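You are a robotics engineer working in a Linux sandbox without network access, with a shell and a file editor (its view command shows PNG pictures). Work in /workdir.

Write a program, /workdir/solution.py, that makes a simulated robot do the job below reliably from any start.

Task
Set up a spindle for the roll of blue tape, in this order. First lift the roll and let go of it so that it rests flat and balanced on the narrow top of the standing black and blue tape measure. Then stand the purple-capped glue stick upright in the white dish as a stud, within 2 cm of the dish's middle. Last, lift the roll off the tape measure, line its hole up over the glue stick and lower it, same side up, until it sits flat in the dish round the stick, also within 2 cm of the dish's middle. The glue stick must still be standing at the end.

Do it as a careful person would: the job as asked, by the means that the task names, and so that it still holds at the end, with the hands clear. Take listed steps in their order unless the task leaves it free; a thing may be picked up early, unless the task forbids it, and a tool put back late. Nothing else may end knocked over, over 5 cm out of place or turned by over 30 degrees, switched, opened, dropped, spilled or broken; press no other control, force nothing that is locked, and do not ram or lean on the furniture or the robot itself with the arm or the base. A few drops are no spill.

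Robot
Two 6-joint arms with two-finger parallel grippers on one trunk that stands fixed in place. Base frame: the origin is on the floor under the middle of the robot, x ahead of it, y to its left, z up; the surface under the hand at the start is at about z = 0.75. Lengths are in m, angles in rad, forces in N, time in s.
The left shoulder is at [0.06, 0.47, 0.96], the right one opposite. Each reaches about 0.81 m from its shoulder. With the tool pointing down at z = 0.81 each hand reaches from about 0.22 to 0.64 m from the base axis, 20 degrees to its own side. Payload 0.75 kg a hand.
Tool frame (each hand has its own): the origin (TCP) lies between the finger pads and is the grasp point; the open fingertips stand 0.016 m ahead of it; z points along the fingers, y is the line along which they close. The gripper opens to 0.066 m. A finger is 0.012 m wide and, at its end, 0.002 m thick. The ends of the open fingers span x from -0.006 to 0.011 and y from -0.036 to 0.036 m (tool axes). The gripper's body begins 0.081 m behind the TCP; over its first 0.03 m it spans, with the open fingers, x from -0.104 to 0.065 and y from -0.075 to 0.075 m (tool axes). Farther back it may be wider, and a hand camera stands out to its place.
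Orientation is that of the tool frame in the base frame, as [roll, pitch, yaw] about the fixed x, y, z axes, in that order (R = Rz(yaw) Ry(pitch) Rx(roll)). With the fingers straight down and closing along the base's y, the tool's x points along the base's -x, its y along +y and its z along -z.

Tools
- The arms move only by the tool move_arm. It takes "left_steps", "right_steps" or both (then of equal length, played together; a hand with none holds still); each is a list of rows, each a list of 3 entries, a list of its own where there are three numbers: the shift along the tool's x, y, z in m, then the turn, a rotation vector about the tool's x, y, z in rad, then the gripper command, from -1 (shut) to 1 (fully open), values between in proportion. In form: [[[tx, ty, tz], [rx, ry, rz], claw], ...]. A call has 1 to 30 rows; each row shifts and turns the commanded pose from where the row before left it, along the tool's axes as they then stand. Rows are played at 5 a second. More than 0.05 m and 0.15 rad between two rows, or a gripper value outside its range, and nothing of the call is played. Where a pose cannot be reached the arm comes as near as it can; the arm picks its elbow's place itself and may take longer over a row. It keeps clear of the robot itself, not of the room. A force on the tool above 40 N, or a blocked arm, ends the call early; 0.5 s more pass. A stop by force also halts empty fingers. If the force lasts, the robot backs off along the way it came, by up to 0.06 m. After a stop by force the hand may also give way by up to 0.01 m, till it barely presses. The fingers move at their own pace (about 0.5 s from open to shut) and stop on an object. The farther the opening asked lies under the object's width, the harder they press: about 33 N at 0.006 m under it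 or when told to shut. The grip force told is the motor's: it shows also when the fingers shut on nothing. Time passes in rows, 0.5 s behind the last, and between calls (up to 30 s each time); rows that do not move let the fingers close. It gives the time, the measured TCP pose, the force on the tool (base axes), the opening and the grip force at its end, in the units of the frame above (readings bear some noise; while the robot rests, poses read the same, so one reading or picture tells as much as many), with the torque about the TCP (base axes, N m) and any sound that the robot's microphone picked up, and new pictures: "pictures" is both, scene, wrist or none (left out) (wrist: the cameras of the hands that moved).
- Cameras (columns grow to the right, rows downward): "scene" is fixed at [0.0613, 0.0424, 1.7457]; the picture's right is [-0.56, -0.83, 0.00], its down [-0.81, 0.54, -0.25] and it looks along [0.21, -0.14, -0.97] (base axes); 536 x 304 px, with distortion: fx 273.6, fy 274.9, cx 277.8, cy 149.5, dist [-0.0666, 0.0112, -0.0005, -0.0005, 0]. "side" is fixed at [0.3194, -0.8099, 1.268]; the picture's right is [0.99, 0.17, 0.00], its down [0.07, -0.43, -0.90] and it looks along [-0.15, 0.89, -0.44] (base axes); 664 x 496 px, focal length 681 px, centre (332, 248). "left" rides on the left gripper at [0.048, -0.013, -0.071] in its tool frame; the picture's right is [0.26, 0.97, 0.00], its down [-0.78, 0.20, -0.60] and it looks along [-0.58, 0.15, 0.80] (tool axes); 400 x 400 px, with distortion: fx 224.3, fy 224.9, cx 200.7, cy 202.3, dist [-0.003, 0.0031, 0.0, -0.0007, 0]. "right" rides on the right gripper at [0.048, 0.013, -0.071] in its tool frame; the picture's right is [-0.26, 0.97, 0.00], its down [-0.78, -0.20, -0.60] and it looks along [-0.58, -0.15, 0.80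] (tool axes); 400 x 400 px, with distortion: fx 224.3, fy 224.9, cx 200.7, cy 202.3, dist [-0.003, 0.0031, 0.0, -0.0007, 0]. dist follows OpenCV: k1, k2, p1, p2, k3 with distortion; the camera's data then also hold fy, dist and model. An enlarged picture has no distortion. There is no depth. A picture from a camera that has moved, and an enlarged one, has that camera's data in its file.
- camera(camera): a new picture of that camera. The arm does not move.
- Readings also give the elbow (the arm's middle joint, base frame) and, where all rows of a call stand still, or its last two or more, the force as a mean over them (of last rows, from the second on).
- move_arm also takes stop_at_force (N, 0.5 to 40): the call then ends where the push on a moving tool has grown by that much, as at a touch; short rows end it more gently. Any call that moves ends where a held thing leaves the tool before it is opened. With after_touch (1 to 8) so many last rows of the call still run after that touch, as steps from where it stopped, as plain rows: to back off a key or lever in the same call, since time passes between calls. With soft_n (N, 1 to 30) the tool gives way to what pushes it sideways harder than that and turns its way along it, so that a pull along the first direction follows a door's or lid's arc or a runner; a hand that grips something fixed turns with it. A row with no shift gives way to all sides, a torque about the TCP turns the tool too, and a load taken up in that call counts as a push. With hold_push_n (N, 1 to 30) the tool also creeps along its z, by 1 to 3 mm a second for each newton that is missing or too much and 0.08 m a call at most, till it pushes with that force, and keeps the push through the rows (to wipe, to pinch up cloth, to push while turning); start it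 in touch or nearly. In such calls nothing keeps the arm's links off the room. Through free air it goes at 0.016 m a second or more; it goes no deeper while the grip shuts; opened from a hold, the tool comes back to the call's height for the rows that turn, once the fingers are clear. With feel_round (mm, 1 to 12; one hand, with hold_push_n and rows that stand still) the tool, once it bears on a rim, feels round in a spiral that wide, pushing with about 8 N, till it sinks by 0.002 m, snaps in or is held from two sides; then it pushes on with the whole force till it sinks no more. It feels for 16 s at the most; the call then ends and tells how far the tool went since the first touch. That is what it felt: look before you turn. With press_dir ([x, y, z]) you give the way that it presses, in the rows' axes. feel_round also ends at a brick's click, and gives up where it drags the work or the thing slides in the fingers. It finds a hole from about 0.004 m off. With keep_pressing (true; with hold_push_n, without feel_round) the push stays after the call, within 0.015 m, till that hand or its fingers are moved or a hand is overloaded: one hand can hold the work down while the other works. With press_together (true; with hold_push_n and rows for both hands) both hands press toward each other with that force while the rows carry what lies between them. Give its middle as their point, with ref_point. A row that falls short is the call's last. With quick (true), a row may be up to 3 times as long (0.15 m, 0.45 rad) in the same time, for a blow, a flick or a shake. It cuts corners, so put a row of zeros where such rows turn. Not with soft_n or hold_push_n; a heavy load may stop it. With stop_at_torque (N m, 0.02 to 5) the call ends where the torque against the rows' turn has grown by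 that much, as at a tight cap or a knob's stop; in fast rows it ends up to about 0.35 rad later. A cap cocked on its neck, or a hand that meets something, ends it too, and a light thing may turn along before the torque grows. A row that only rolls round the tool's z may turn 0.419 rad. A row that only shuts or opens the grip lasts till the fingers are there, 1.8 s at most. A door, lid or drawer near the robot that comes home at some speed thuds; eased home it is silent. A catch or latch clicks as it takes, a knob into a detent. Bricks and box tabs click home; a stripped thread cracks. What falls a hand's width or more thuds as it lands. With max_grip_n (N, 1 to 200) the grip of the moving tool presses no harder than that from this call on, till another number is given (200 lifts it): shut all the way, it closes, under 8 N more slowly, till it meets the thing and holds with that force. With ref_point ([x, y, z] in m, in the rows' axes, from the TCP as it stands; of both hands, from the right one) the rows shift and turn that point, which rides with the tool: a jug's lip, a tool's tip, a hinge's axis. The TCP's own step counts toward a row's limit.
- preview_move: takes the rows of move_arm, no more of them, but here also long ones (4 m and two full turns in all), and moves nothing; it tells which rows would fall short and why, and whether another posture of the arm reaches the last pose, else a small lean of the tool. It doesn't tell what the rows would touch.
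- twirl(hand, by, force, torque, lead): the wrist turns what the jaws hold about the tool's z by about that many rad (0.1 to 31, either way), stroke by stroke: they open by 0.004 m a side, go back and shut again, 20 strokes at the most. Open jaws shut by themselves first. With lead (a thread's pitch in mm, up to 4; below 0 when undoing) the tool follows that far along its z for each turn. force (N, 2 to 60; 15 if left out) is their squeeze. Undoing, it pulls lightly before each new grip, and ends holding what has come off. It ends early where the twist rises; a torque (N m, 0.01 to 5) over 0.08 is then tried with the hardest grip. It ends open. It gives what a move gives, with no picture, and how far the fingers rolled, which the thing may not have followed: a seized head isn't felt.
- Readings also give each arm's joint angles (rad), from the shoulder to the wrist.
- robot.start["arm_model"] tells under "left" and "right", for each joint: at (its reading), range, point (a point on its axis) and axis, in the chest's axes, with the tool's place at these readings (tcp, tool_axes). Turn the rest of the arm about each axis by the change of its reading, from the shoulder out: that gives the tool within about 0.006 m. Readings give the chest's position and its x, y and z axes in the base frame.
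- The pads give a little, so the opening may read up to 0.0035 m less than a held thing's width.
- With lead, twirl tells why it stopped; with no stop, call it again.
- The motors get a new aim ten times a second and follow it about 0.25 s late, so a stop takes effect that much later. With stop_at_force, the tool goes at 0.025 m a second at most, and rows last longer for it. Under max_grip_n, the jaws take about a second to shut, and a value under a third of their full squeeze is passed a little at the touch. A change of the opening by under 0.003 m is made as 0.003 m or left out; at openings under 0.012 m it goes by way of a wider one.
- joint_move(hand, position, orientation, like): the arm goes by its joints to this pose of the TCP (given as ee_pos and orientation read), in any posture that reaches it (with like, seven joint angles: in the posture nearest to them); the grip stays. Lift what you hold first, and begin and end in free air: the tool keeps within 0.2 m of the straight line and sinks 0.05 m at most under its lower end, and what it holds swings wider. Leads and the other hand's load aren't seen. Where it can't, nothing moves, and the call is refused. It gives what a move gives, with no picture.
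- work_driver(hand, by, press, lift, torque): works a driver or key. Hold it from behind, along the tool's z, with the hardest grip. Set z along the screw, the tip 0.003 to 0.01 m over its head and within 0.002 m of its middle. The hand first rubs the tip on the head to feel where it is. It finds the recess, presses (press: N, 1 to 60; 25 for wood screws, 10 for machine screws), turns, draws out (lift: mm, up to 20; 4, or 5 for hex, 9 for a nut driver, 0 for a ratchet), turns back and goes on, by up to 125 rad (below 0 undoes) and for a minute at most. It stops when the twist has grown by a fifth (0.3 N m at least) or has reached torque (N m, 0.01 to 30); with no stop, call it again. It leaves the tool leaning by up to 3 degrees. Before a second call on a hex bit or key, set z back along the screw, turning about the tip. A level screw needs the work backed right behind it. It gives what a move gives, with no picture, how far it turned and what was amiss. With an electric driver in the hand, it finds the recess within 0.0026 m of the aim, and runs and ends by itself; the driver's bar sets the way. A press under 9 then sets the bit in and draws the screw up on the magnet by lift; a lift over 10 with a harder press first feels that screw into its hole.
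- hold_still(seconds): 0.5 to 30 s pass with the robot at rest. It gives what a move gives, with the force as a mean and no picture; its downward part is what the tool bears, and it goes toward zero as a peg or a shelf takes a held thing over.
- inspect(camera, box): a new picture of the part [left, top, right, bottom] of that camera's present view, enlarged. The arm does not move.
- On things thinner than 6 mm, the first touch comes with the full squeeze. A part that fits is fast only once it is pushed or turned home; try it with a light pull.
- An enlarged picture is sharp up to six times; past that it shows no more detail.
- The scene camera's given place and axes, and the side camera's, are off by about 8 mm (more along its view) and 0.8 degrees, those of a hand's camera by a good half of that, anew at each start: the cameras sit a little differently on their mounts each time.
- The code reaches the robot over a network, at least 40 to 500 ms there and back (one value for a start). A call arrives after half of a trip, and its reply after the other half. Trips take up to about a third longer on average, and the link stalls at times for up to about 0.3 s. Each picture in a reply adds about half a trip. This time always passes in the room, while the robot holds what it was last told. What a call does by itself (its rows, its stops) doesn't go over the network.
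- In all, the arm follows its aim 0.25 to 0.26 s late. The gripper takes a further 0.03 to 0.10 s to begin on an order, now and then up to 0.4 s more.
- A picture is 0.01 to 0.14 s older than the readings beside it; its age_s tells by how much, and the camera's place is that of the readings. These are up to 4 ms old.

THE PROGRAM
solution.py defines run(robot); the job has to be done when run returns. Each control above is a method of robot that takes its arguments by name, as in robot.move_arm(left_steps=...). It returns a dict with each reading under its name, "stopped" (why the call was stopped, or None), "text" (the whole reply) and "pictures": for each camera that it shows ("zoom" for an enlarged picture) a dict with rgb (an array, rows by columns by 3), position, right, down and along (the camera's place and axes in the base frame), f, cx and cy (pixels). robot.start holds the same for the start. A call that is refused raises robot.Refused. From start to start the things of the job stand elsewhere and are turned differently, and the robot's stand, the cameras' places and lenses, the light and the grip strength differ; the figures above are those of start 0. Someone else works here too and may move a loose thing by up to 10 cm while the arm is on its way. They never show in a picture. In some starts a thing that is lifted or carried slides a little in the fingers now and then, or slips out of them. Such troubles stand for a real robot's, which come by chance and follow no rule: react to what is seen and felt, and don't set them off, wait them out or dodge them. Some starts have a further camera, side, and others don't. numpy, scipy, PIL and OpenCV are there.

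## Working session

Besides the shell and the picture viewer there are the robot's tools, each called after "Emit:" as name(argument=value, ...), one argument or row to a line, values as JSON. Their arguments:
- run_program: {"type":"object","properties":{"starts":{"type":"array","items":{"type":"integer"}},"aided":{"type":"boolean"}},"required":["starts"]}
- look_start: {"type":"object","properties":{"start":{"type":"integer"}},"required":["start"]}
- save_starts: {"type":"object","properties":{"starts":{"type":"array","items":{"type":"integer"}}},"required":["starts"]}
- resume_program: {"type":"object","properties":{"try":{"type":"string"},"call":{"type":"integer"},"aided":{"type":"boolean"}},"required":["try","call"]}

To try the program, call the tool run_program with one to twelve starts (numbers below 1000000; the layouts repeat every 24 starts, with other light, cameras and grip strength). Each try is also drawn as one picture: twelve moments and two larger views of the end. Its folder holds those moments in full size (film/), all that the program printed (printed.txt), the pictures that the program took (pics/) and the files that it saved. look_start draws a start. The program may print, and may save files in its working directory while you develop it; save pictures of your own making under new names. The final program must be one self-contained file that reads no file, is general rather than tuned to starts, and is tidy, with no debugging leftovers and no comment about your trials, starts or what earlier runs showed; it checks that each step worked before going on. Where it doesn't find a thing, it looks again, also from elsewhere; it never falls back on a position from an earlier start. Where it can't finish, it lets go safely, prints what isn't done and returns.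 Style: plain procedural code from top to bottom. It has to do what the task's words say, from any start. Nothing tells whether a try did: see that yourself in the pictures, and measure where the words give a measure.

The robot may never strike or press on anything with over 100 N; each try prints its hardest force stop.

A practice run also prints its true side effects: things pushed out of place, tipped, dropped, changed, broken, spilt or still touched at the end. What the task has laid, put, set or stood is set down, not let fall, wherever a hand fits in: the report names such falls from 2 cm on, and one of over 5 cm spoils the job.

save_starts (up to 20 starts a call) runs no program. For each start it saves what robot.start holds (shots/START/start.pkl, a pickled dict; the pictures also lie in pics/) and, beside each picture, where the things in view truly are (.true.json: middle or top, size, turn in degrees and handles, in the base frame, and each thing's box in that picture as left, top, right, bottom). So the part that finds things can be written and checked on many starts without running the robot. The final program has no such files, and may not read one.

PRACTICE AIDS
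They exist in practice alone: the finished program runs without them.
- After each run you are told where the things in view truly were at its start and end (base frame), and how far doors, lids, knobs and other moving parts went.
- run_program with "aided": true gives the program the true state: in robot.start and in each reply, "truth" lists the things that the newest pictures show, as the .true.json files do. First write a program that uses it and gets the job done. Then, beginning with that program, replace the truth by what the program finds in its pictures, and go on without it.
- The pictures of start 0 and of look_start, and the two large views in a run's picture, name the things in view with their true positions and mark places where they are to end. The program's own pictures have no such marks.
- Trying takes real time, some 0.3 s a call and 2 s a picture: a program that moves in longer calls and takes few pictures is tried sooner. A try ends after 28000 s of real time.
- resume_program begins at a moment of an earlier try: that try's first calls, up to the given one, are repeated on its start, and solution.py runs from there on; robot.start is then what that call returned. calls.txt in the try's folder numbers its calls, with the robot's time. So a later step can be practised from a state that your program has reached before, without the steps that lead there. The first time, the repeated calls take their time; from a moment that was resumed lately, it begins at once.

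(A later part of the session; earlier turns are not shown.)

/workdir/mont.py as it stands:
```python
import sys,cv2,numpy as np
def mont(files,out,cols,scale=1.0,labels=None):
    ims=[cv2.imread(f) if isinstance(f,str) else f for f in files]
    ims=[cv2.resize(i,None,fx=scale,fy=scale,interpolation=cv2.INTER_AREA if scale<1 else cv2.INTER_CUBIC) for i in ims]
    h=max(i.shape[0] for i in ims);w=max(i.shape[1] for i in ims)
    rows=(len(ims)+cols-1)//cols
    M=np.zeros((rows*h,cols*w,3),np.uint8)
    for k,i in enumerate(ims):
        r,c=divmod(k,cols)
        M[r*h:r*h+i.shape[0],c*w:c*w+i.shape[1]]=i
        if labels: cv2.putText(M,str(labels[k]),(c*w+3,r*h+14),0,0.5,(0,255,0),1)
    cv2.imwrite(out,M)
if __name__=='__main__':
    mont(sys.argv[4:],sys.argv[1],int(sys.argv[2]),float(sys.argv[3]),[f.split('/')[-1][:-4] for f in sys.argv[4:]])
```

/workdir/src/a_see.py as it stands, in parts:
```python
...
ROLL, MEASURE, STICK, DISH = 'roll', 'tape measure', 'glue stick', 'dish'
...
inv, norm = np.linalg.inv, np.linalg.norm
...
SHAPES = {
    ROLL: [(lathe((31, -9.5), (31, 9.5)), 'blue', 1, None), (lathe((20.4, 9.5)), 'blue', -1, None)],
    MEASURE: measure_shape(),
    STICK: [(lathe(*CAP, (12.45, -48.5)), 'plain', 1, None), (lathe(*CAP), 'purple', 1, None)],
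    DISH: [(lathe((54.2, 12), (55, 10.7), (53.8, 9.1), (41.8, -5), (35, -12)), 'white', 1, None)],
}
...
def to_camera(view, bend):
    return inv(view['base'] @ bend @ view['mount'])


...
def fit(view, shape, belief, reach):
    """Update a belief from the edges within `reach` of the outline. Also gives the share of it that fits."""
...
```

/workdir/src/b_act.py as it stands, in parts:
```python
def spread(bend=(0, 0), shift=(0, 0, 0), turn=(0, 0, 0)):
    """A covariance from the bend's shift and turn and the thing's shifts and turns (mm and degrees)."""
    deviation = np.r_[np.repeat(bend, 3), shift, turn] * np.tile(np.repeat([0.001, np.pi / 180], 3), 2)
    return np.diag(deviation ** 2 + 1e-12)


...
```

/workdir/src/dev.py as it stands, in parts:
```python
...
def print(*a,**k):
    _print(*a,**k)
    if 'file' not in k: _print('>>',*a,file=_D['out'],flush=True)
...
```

```bash
cd /workdir && cut -c1-200 runs/007_start5/dev.txt | sed -n 1,62p; echo; cut -c1-200 runs/007_start4/dev.txt | head -22; wc -l src/*
```

```text
c1 t1 calibrate l goal [ 346.7  332.5 1012.8] err [ 1.3 -0.2  0.2] rot [-0.1  0.2 -0.1] gap 66.0
  fit0 c3 calibrate other q=0.86 pose [ 5.4 -4.4  2. ] tilt 0.0 rel [ 5.4 -4.4  2. ] d [ 5.4 -4.4  2. ] bend [-0.  0. -0.] [-0. -0. -0.] 
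c5 t5 calibrate r goal [351.6 -39.1 978.1] err [ 0.4 -0.2 -7.2] rot [-0.1  0.7  0. ] gap 66.0
  fit1 c7 calibrate other q=0.81 pose [-2.4 -2.2 -0.8] tilt 0.0 rel [-2.4 -2.2 -0.8] d [-2.4 -2.2 -0.8] bend [ 0.  0. -0.] [ 0.  0. -0.] 
c9 t11 travel l goal [ 300.  500. 1030.] err [ 2.8  0.1 -1.9] rot [-0.4  0.1 -0.1] gap 66.0
c10 t16 travel r goal [ 300. -500. 1030.] err [-0.4 -0.7 -5.9] rot [1.8 0.8 0.2] gap 66.0
  fit2 c12 search roll q=0.85 pose [264.4 165.4 759.5] tilt 0.0 rel [-134.6   84.3 1009.3] d [-2.4  2.2  1.4] bend [-0.  -0.3 -1.9] [ 0.1  0.1 -0. ] T[12] [269. 173. 759.] tilt 0 yaw 25.0
  fit3 c13 search glue stick q=0.92 pose [ 252.4 -152.1  798.5] tilt 0.1 rel [ 126.2 -108.3  978.9] d [-0.4  0.   1.3] bend [ 1.1 -0.1 -1.8] [ 0.  -0.3  0. ] T[13] [ 253. -149.  798.] tilt 0 yaw -53.0
  fit4 c14 search dish q=0.98 pose [460.2  86.9 762. ] tilt 0.0 rel [-191.  -116.4 1026.8] d [-2.1 -0.4 12.2] bend [  1.4   0.3 -11. ] [ 0.2 -0.2  0. ] T[14] [458.  89. 762.] tilt 0 yaw 63.0
  fit5 c15 search tape measure q=0.37 pose [436.2 313.1 783. ] tilt 0.0 rel [-357.4   39.6  983. ] d [ 1.4  0.8 -3.4] bend [-1.1 -0.4  2.1] [-0.1  0.2  0. ] T[15] [438. 336. 783.] tilt 1 yaw -135.0
  fit6 c16 search tape measure q=0.51 pose [423.8 338.9 783. ] tilt 0.0 rel [-365.6   65.8  985.8] d [ 3.2 -0.3  0.7] bend [-0.5 -0.1 -0.2] [-0.  -0.1 -0. ] T[16] [438. 336. 783.] tilt 1 yaw -135.0
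>> roll to tape measure by left cost 0.00 lean 0
c17 t22 travel l goal [265.  164.5 896. ] err [-6.   0.1  2.1] rot [1.2 0.4 0.5] gap 66.0
  fit7 c19 search roll q=0.75 pose [266.3 172.  759.5] tilt 0.0 rel [ -1.6   2.4 138.7] d [2.  0.1 0.4] bend [-0.9  0.1 -0.4] [0.2 1.  0.1] T[19] [269. 173. 759.] tilt 0 yaw 25.0
c20 t25 pick l goal [266.2 171.9 839.5] err [ 7.6 -3.6  4.7] rot [ 0.1 -0.9 -0.7] gap 66.0
c21 t26 sink l goal [266.2 171.9 831.9] err [ 1.6  0.9 -1.4] rot [-0.  -0.1 -0.3] gap 66.0
c22 t27 sink l goal [266.2 171.9 819.5] err [-0.4  1.3 -0.8] rot [-0.   0.2 -0. ] gap 66.0
  fit8 c23 follow roll q=0.98 pose [269.5 172.5 759.5] tilt 0.0 rel [-1.8  0.4 57.7] d [-1.8  2.  -1.4] bend [ 0.6 -0.3  1. ] [-1.  -0.2  0.2] T[23] [269. 173. 759.] tilt 0 yaw 25.0
c24 t29 sink l goal [270.6 171.3 809.9] err [-5.9  0.2 -3.6] rot [0.  0.5 0.2] gap 66.0
c25 t30 sink l goal [270.6 171.3 801. ] err [-1.6  0.2 -0.2] rot [-0.2  0.6  0.1] gap 66.0
  fit9 c26 follow roll q=0.98 pose [270.3 172.3 759.5] tilt 0.0 rel [-1.1 -0.6 39.8] d [-0.2  0.  -0.3] bend [0.2 0.2 1.3] [-1.1 -0.3  0.2] T[26] [269. 173. 759.] tilt 0 yaw 25.0
c27 t31 line_up l goal [270.9 171.1 797.3] err [0.9 0.3 0.6] rot [-0.  -0.3  0.1] gap 66.0
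c28 t32 line_up l goal [270.9 171.1 795.3] err [1.9 0.3 0.7] rot [-0.  -0.4  0.1] gap 66.0
c29 t33 line_up l goal [270.9 171.1 793.3] err [1.2 0.8 1. ] rot [ 0.1 -0.1  0. ] gap 66.0
c30 t34 line_up l goal [270.9 171.1 791.3] err [2.4 0.3 1.3] rot [ 0.1 -0.4  0. ] gap 66.0
c31 t35 line_up l goal [270.9 171.1 789.3] err [ 0.9 -0.8 -0.1] rot [ 0.1 -0.  -0.1] gap 66.0
c32 t36 sink l goal [270.9 171.1 774.3] err [ 0.9 -0.7  0.3] rot [ 0.2 -0.  -0.1] gap 66.0
  fit10 c34 check_grasp roll q=0.97 pose [ 1.2  0.  13.3] tilt 179.6 rel [ 1.2  0.  13.3] d [-0.4 -0.9 -0.1] bend [0. 0. 0.] [-0.  0.  0.] T[34] [269. 173. 760.] tilt 0 yaw 25.0
c35 t41 rise l goal [270.4 170.2 913.5] err [ -7.6   0.5 -16.4] rot [-0.1  2.7 -0.1] gap 60.3
c36 t42 rise l goal [270.4 170.2 913.5] err [-1.8  0.4 -1.8] rot [-0.2  0.3  0. ] gap 60.3
  fit11 c37 check_grasp roll q=0.97 pose [ 1.1  0.  13.3] tilt 179.7 rel [ 1.1  0.  13.3] d [-0.  0.  0.] bend [ 0. -0. -0.] [0. 0. 0.] T[37] [269. 174. 897.] tilt 0 yaw 25.0
c38 t44 travel l goal [390.3 266.  903.4] err [ 2.5 -4.7 11.8] rot [-1.2 -2.3 -0.2] gap 60.3
  fit12 c39 check_grasp roll q=0.98 pose [ 1.2  0.  13.3] tilt 179.6 rel [ 1.2  0.  13.3] d [ 0. -0. -0.] bend [-0.  0.  0.] [-0. -0. -0.] T[39] [388. 262. 901.] tilt 3 yaw 49.0
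  fit13 c41 search tape measure q=0.72 pose [436.6 335.2 783. ] tilt 0.0 rel [  5.8  90.4 127.6] d [ 0.4  1.6 -1.6] bend [ 0.4 -0.   2.4] [-0.7 -0.7  0.3] T[41] [438. 336. 783.] tilt 1 yaw -135.0
c42 t48 travel l goal [457.5 412.4 903.3] err [-0.7 -1.7  2.3] rot [-0.3  0.3 -0.2] gap 60.3
  fit14 c43 check_grasp roll q=0.98 pose [ 1.1  0.  13.3] tilt 179.7 rel [ 1.1  0.  13.3] d [-0. -0.  0.] bend [ 0.  0. -0.] [0. 0. 0.] T[43] [454. 412. 892.] tilt 0 yaw 72.0
  fit15 c44 follow tape measure q=0.68 pose [435.7 338.  783. ] tilt 0.0 rel [  3.7 -78.1 119.9] d [-4.5  0.7 -0.1] bend [4.1 0.6 1.9] [-1.3 -0.3  1.2] T[44] [438. 336. 783.] tilt 1 yaw -135.0
c45 t51 travel l goal [440.5 335.6 903.5] err [ 0.4  4.4 -0.6] rot [0.2 0.2 0.5] gap 60.3
c46 t52 sink l goal [440.5 335.6 892. ] err [ 5.  -1.   4.4] rot [ 0.3 -0.9  0. ] gap 60.3
c47 t53 sink l goal [440.5 335.6 881.1] err [ 0.  -1.7  0.9] rot [-0.1 -0.  -0.1] gap 60.3
c48 t55 sink l goal [440.5 335.6 870.1] err [ 0.5 -0.3 -0.7] rot [-0.1 -0.   0. ] gap 60.3
  fit16 c49 check_grasp roll q=0.96 pose [ 1.1  0.1 13.3] tilt 179.4 rel [ 1.1  0.1 13.3] d [ 0.  0. -0.] bend [-0. -0.  0.] [-0.  0. -0.] T[49] [438. 336. 855.] tilt 0 yaw 61.0
  fit17 c50 follow tape measure q=0.36 pose [435.1 338.2 783. ] tilt 0.0 rel [ 1.8 -0.5 83.8] d [ 0.6 -0.3 -0.5] bend [4.2 0.9 2.3] [-1.3 -0.4  1.3] T[50] [438. 336. 783.] tilt 1 yaw -135.0
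c51 t57 sink l goal [440.5 335.8 855.1] err [ 0.1 -0.  -0.3] rot [0.2 0.  0. ] gap 60.3
  fit18 c52 check_grasp roll q=0.96 pose [ 1.1  0.  13.3] tilt 179.8 rel [ 1.1  0.  13.3] d [ 0. -0.  0.] bend [-0.  0. -0.] [-0. -0.  0.] T[52] [437. 337. 840.] tilt 1 yaw 61.0
  fit19 c53 follow tape measure q=0.31 pose [434.9 338.2 783. ] tilt 0.0 rel [ 1.5 -0.6 69.2] d [ 0.4 -0.8 -0.2] bend [4.5 1.3 2. ] [-1.3 -0.4  1.3] T[53] [438. 336. 783.] tilt 1 yaw -135.0
c54 t59 line_up l goal [440.5 335.6 851.1] err [0.2 1.7 0.4] rot [-0.2  0.1  0. ] gap 60.3
c55 t60 line_up l goal [440.5 335.6 849.1] err [-0.9  0.5 -0.5] rot [-0.1  0.2  0. ] gap 60.3
c56 t61 line_up l goal [440.5 335.6 847.1] err [ 0.4 -0.3 -0.3] rot [ 0.1 -0.1  0. ] gap 60.3
c57 t62 sink l goal [440.5 335.6 840.1] err [ 1.  -0.3  1.4] rot [ 0.1 -0.2  0. ] gap 60.3
c58 t63 put l goal [441.3 335.  838.5] err [ 0.  -0.1  1.1] rot [ 0.  -0.1 -0. ] gap 60.3
c59 t64 put l goal [441.3 334.9 836.6] err [ 0.9 -0.   2.8] rot [ 0.  -0.2  0. ] gap 60.3
c61 t68 rise l goal [442.3 334.7 906. ] err [ -6.4  -0.4 -24.4] rot [-0.2  3.1 -0.1] gap 66.0
c62 t69 rise l goal [442.3 334.7 906. ] err [-2.2 -0.1 -0.1] rot [-0.2  0.2 -0.1] gap 66.0
  fit20 c63 put roll q=0.95 pose [437.1 337.3 824.8] tilt 3.0 rel [ 0.5 -0.1 79.6] d [ 0.5  0.2 -0.6] bend [4.1 0.6 1.9] [-1.3 -0.3  1.2] T[63] [439. 336. 826.] tilt 3 yaw 61.0
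>> roll put: off [ 1.4 -0.7  3.8] mm, tilt 3.0, share 0.95
>> glue stick to None by right cost 0.00 lean 0
c64 t72 travel l goal [ 300.  500. 1030.] err [ 1.1 -1.6  3.9] rot [-1.  -1.8 -0.1] gap 66.0
c65 t76 travel r goal [ 252.9 -151.2  918.5] err [-3.7 -3.  -0.9] rot [-1.   0.5 -0.7] gap 66.0
  fit21 c67 search glue stick q=0.83 pose [ 257.1 -149.8  798.5] tilt 0.0 rel [ -5.9   1.6 119.1] d [-0.9  0.1  0.1] bend [ 0.6 -0.2 -0. ] [-0.4 -1.  -0. ] T[67] [ 253. -149.  798.] tilt 0 yaw -53.0
c68 t78 pick r goal [ 257.8 -148.3  918.5] err [1.8 1.4 0. ] rot [-0.2 -0.4  0.7] gap 66.0
c69 t79 sink r goal [ 257.8 -148.3  908.5] err [3.6 1.7 2.4] rot [ 0.3 -0.   0.3] gap 66.0

c1 t1 calibrate l goal [284.6 -52.  949.6] err [ -1.1  -0.2 -15.9] rot [-0.1  1.6 -0. ] gap 65.9
  fit0 c3 calibrate other q=1.00 pose [ 5.2  1.9 -4.1] tilt 0.0 rel [ 5.2  1.9 -4.1] d [ 5.2  1.9 -4.1] bend [-0. -0.  0.] [ 0. -0. -0.] 
c5 t5 calibrate r goal [ 303.1 -387.2 1074.3] err [ 1.6  0.1 -0.5] rot [-0.   0.1 -0. ] gap 65.9
  fit1 c7 calibrate other q=0.96 pose [4.7 0.1 1.1] tilt 0.0 rel [4.7 0.1 1.1] d [4.7 0.1 1.1] bend [-0. -0. -0.] [ 0. -0. -0.] 
c9 t14 travel l goal [ 300.  500. 1030.] err [-2.8 -0.5 -4.4] rot [-2.5  0.1 -0.2] gap 65.9
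c10 t16 travel r goal [ 300. -500. 1030.] err [ 2.4 -0.5  0.1] rot [ 0.1 -0.1  0.1] gap 65.9
  fit2 c12 search roll q=0.93 pose [305.3 -79.9 759.5] tilt 0.0 rel [  61.8  133.7 1003.5] d [ 2.4 -0.4  2.1] bend [ 0.  -0.6 -2.1] [-0.1 -0.1  0. ] T[12] [301. -76. 759.] tilt 0 yaw -176.0
  fit3 c13 search glue stick q=0.95 pose [ 428.  -406.4  798.5] tilt 0.0 rel [-279.2   41.2  983.6] d [-3.1 -0.1  1.7] bend [ 0.8 -0.9 -1.8] [-0.2 -0.   0.1] T[13] [ 426. -405.  798.] tilt 0 yaw 132.0
  fit4 c14 search dish q=0.83 pose [ 303.  -408.8  762. ] tilt 0.0 rel [-207.6  -46.3 1049.7] d [-3.9 -1.9 11.5] bend [ 1.7 -0.  -9. ] [ 0.2 -0.2  0.1] T[14] [ 304. -401.  762.] tilt 0 yaw -80.0
  fit5 c15 search tape measure q=0.72 pose [284.7 104.4 783. ] tilt 0.0 rel [220.6 216.7 957.8] d [-2.2  0.9 -1.6] bend [0.1 0.5 1.6] [ 0.1  0.1 -0. ] T[15] [284. 107. 783.] tilt 1 yaw 169.0
>> roll to None by left cost inf lean 0
c16 t24 travel l goal [306.3 -79.9 896. ] err [-13.5  10.4   1.4] rot [ 0.9  0.2 -0.1] gap 65.9
  fit6 c18 search roll q=0.98 pose [305.9 -74.1 759.5] tilt 0.0 rel [  1.3 -12.3 136.6] d [-0.2 -1.   1.9] bend [-1.   0.7 -1.7] [0.8 2.  0. ] T[18] [301. -76. 759.] tilt 0 yaw -176.0
c19 t27 pick l goal [305.9 -74.7 838.3] err [1.1 0.3 5.2] rot [-0.4 -0.   0. ] gap 65.9
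c20 t28 sink l goal [305.9 -74.7 830.9] err [-1.9  0.4 -9.6] rot [ 0.1  0.7 -0.1] gap 65.9
c21 t29 sink l goal [305.9 -74.7 818.3] err [-1.1  0.1 -3.7] rot [ 0.3  0.3 -0.1] gap 65.9
  fit7 c22 follow roll q=0.98 pose [305.4 -76.  759.5] tilt 0.0 rel [ 0.7 -4.  56.1] d [ 0.1 -2.  -0.4] bend [-0.9  1.8 -1.2] [ 1.8  2.2 -0. ] T[22] [301. -76. 759.] tilt 0 yaw -176.0
c23 t31 sink l goal [305.6 -77.7 806.6] err [ 1.2 -0.4  9.9] rot [-0.2 -0.9  0.1] gap 65.9
c24 t32 sink l goal [305.6 -77.7 798.7] err [ 1.1 -0.6  4.6] rot [-0.2 -0.6 -0.1] gap 65.9
  fit8 c25 follow roll q=0.98 pose [305.2 -75.9 759.5] tilt 0.1 rel [ 1.   1.4 44.7] d [ 0.2 -0.2 -0.1] bend [-0.9  2.  -1.2] [1.7 2.3 0.2] T[25] [301. -76. 759.] tilt 0 yaw -176.0
c26 t34 line_up l goal [305.4 -77.8 794.7] err [-1.6  1.1 -2.3] rot [0.2 0.5 0.3] gap 65.9
c27 t35 line_up l goal [305.4 -77.8 792.7] err [-2.1  1.  -8.3] rot [ 0.2  0.4 -0. ] gap 65.9
  274 src/a_see.py
  385 src/b_act.py
   66 src/dev.py
  725 total
```

```bash
cd /workdir && cut -c1-200 runs/007_start5/dev.txt | sed -n '112,175p' | grep -v "^c.* sink"; cd runs/007_start5; python3 ../../mont.py ../../v/a.png 5 0.8 d000.jpg d001.jpg d006.jpg d013.jpg d015.jpg d017.jpg d019.jpg d020.jpg d023.jpg d025.jpg d036.jpg d039.jpg d041.jpg d042.jpg d044.jpg
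```

```text
c120 t142 line_up l goal [259.9 -19.3 878. ] err [-0.4  0.7  0.2] rot [-0.1 -0.5  0.1] gap 66.0
c121 t144 line_up l goal [259.9 -19.3 876. ] err [-2.6  0.4 -4.7] rot [ 0.3  0.8 -0.2] gap 66.0
c122 t144 line_up l goal [259.9 -19.3 874. ] err [ 0.5 -0.3 -0.8] rot [ 0.   0.4 -0.2] gap 66.0
  fit32 c129 check_grasp glue stick q=1.00 pose [-1.4 -0.   9.1] tilt 179.8 rel [-1.4 -0.   9.1] d [-1.1  1.   1.1] bend [ 0. -0. -0.] [0. 0. 0.] T[129] [260. -17. 798.] tilt 0 yaw -44.0
c130 t155 rise l goal [260.3 -17.7 947.9] err [ -3.1  -0.  -27.2] rot [-0.2  2.9 -0.3] gap 23.1
c131 t157 rise l goal [260.3 -17.7 947.9] err [0.5 0.9 1.3] rot [-0.   0.1  0.3] gap 23.1
  fit33 c132 check_grasp glue stick q=0.98 pose [-1.5  0.1  9.2] tilt 179.9 rel [-1.5  0.1  9.2] d [-0.   0.1  0.1] bend [ 0. -0. -0.] [ 0. -0. -0.] T[132] [261. -19. 939.] tilt 0 yaw -43.0
c133 t160 travel l goal [440.   63.2 937.9] err [-0.4 -3.1 19.5] rot [-1.  -2.3 -0.3] gap 23.1
  fit34 c134 check_grasp glue stick q=0.70 pose [-1.5  0.   9.1] tilt 179.8 rel [-1.5  0.   9.1] d [-0.  -0.1 -0. ] bend [-0.  0.  0.] [-0.  0. -0.] T[134] [438.  60. 946.] tilt 3 yaw -22.0
  fit35 c136 search dish q=0.95 pose [454.8  94.5 762. ] tilt 0.0 rel [ 15.4  38.9 195.9] d [-1.7  0.3  5.3] bend [ 3.6  1.1 -1.9] [-0.8  0.6  1.1] T[136] [458.  89. 762.] tilt 0 yaw 63.0
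c137 t163 travel l goal [475.7 114.5 937.8] err [  0.1   0.5 -14.3] rot [-0.3  1.8  0.1] gap 23.1
  fit36 c138 check_grasp glue stick q=0.60 pose [-2.1  0.5  8.2] tilt 175.6 rel [-2.1  0.5  8.2] d [-0.6  0.4 -0.9] bend [ 0. -0.  0.] [0. 0. 0.] T[138] [476. 114. 913.] tilt 0 yaw -16.0
  fit37 c139 follow dish q=0.82 pose [458.8  91.1 762. ] tilt 0.0 rel [ -5.4 -32.1 162.6] d [-0.6 -2.  -1.1] bend [ 1.   2.2 -1. ] [-1.1 -0.1  1. ] T[139] [458.  89. 762.] tilt 0 yaw 63.0
c140 t165 rise l goal [476.1 114.8 947.4] err [-1.   0.3 -1.7] rot [ 0.1  0.2 -0.1] gap 23.1
c141 t166 travel l goal [456.7  89.6 937.1] err [ 1.1  2.7 17.7] rot [ 0.4 -2.   0.4] gap 23.1
  fit38 c150 check_grasp glue stick q=0.71 pose [-2.1  0.6  8.1] tilt 175.4 rel [-2.1  0.6  8.1] d [-0.   0.1 -0.1] bend [ 0. -0.  0.] [0. 0. 0.] T[150] [456.  90. 840.] tilt 3 yaw -19.0
  fit39 c151 follow dish q=0.82 pose [459.4  89.9 762. ] tilt 0.0 rel [-7.3  1.3 88.5] d [-0.9  0.2 -0.5] bend [ 1.3  1.7 -0.5] [-1.  -0.5  0.9] T[151] [458.  89. 762.] tilt 0 yaw 63.0
  fit40 c154 check_grasp glue stick q=0.72 pose [-2.1  0.7  8.1] tilt 175.3 rel [-2.1  0.7  8.1] d [-0.   0.1 -0. ] bend [ 0. -0.  0.] [0. 0. 0.] T[154] [458.  88. 821.] tilt 4 yaw -19.0
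  fit41 c155 follow dish q=0.77 pose [459.8  89.6 762. ] tilt 0.0 rel [-4.5  1.3 69.6] d [ 0.1  0.3 -0.3] bend [ 0.7  1.6 -0.2] [-0.9 -0.6  0.9] T[155] [458.  89. 762.] tilt 0 yaw 63.0
c156 t181 line_up l goal [457.8  88.6 823.5] err [-0.2  0.4 -0.2] rot [-0.1  0.2 -0.2] gap 23.1
c158 t183 put l goal [459.4  86.9 814.6] err [ 0.2 -0.1  3. ] rot [-0.  0. -0.] gap 23.1
c160 t187 rise l goal [459.7  86.8 905.9] err [ -8.3  -0.1 -41.7] rot [-0.1  3.6 -0.2] gap 66.0
c161 t189 rise l goal [459.7  86.8 905.9] err [1.  0.4 2.8] rot [-0.1  0.2  0.1] gap 66.0
  fit42 c162 put glue stick q=0.76 pose [461.   87.9 808.9] tilt 4.9 rel [ -5.4   1.7 100.4] d [ 0.7 -0.2  0.8] bend [ 0.7  1.6 -0.3] [-0.9 -0.5  0.9] T[162] [456.  89. 806.] tilt 0 yaw -19.0
>> glue stick put: off [ 1.2 -1.6  8.4] mm, tilt 4.9, share 0.76
>> roll to glue stick by left cost 0.40 lean 0
c163 t192 travel l goal [438.  337.  948.3] err [ 2.7 -2.4  5.6] rot [-1.5 -1.1  0.1] gap 66.0
  fit43 c165 search roll q=0.54 pose [444.1 333.6 820.5] tilt 4.5 rel [  0.4   1.4 133.5] d [-2.5 -1.4 -0.1] bend [1.9 2.3 0. ] [-0.1 -1.8  0.8] T[165] [439. 336. 826.] tilt 3 yaw 61.0
c166 t194 pick l goal [446.1 330.5 901. ] err [-0.1  1.5 15.5] rot [-0.5 -2.1  0.1] gap 66.0
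  fit44 c170 follow roll q=0.44 pose [443.2 334.6 820.8] tilt 6.2 rel [10.8  2.9 62. ] d [ 2.1  1.5 -1.8] bend [-0.1  0.6  1.8] [-0.9 -0.8  0.7] T[170] [439. 336. 826.] tilt 3 yaw 61.0
Traceback (most recent call last):
  File "solution.py", line 721, in run
    try: _run(_Spy(robot))
         ~~~~^^^^^^^^^^^^^
  File "solution.py", line 656, in run
    if transfer(w, name, base):
       ~~~~~~~~^^^^^^^^^^^^^^^
  File "solution.py", line 641, in transfer
    pick(w, hand, name, grasp, belief)
    ~~~~^^^^^^^^^^^^^^^^^^^^^^^^^^^^^^
  File "solution.py", line 575, in pick
    belief = follow(w, hand, name, belief)
  File "solution.py", line 453, in follow
    raise RuntimeError(f'the {name} is not where it was')
RuntimeError: the roll is not where it was
```

View /workdir/v/a.png

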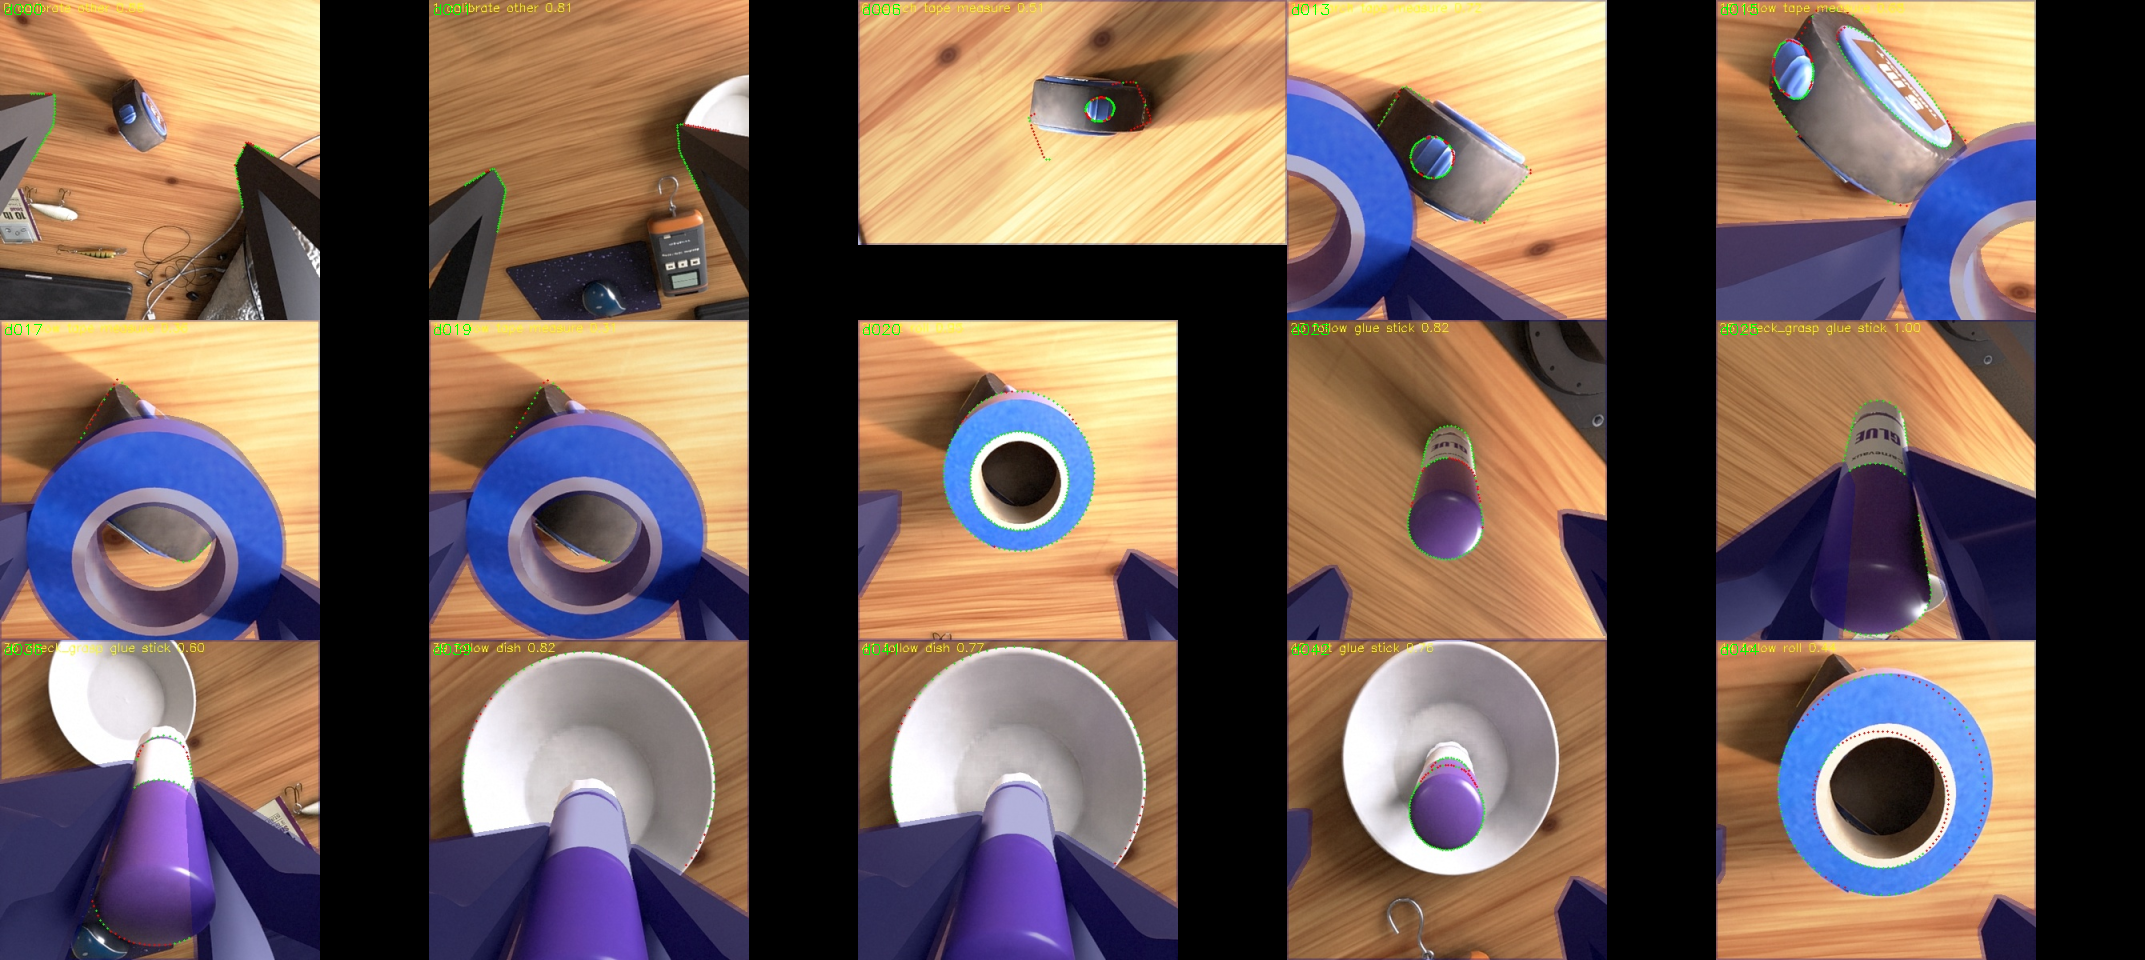

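```bash
cd /workdir && cat > t4.py <<'E'
import sys,pickle
exec(open('src/a_see.py').read());exec(open('src/b_act.py').read())
np.set_printoptions(precision=1,suppress=True,linewidth=200)
L=pickle.load(open('runs/007_start5/fits.pkl','rb'))
for k in (20,43,44):
    l=L[k];v=dict(l['view'],rgb=l['view']['rgb'].astype(np.float32));b=l['prior']
    for cov in (b[2],spread((8,2.5),(15,15,10),(4,4,0))):
      for reach in (.004,.008):
        r,q=fit(v,SHAPES[ROLL],(b[0],b[1],cov),reach)
        S=to_camera(v,r[0])@r[1];rel=inv(v['base']@r[0])@r[1]
        print(k,reach,round(q,2),rel[:3,3]*1e3,np.degrees(rel[:2,2]))
E
python3 t4.py; cd runs/007_start5; python3 ../../mont.py ../../v/a.png 3 1 d043.jpg d044.jpg d005.jpg
```

```text
20 0.004 0.95 [ 0.5 -0.1 79.6] [-2.6  2.2]
20 0.008 0.51 [-1.9 -0.2 83.1] [-6.7 -2.3]
20 0.004 0.95 [ 0.5 -0.1 79.6] [-2.6  2.1]
20 0.008 0.52 [-2.3 -0.2 84.2] [-5.7 -2.3]
43 0.004 0.87 [  2.7   1.6 127.8] [-2.2  1.2]
43 0.008 0.54 [  0.4   1.4 133.5] [-6.8 -3.7]
43 0.004 0.91 [  2.9   1.5 127.4] [-3.   1.6]
43 0.008 0.54 [  0.4   1.4 133.4] [-6.8 -3.7]
44 0.004 0.44 [10.   2.7 63. ] [-5.  -2.4]
44 0.008 0.44 [11.1  3.3 61.8] [-5.5 -2.7]
44 0.004 0.55 [10.9  3.  60.6] [-8.2 -2.8]
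44 0.008 0.56 [11.1  3.1 60.5] [-8.8 -2.9]
```

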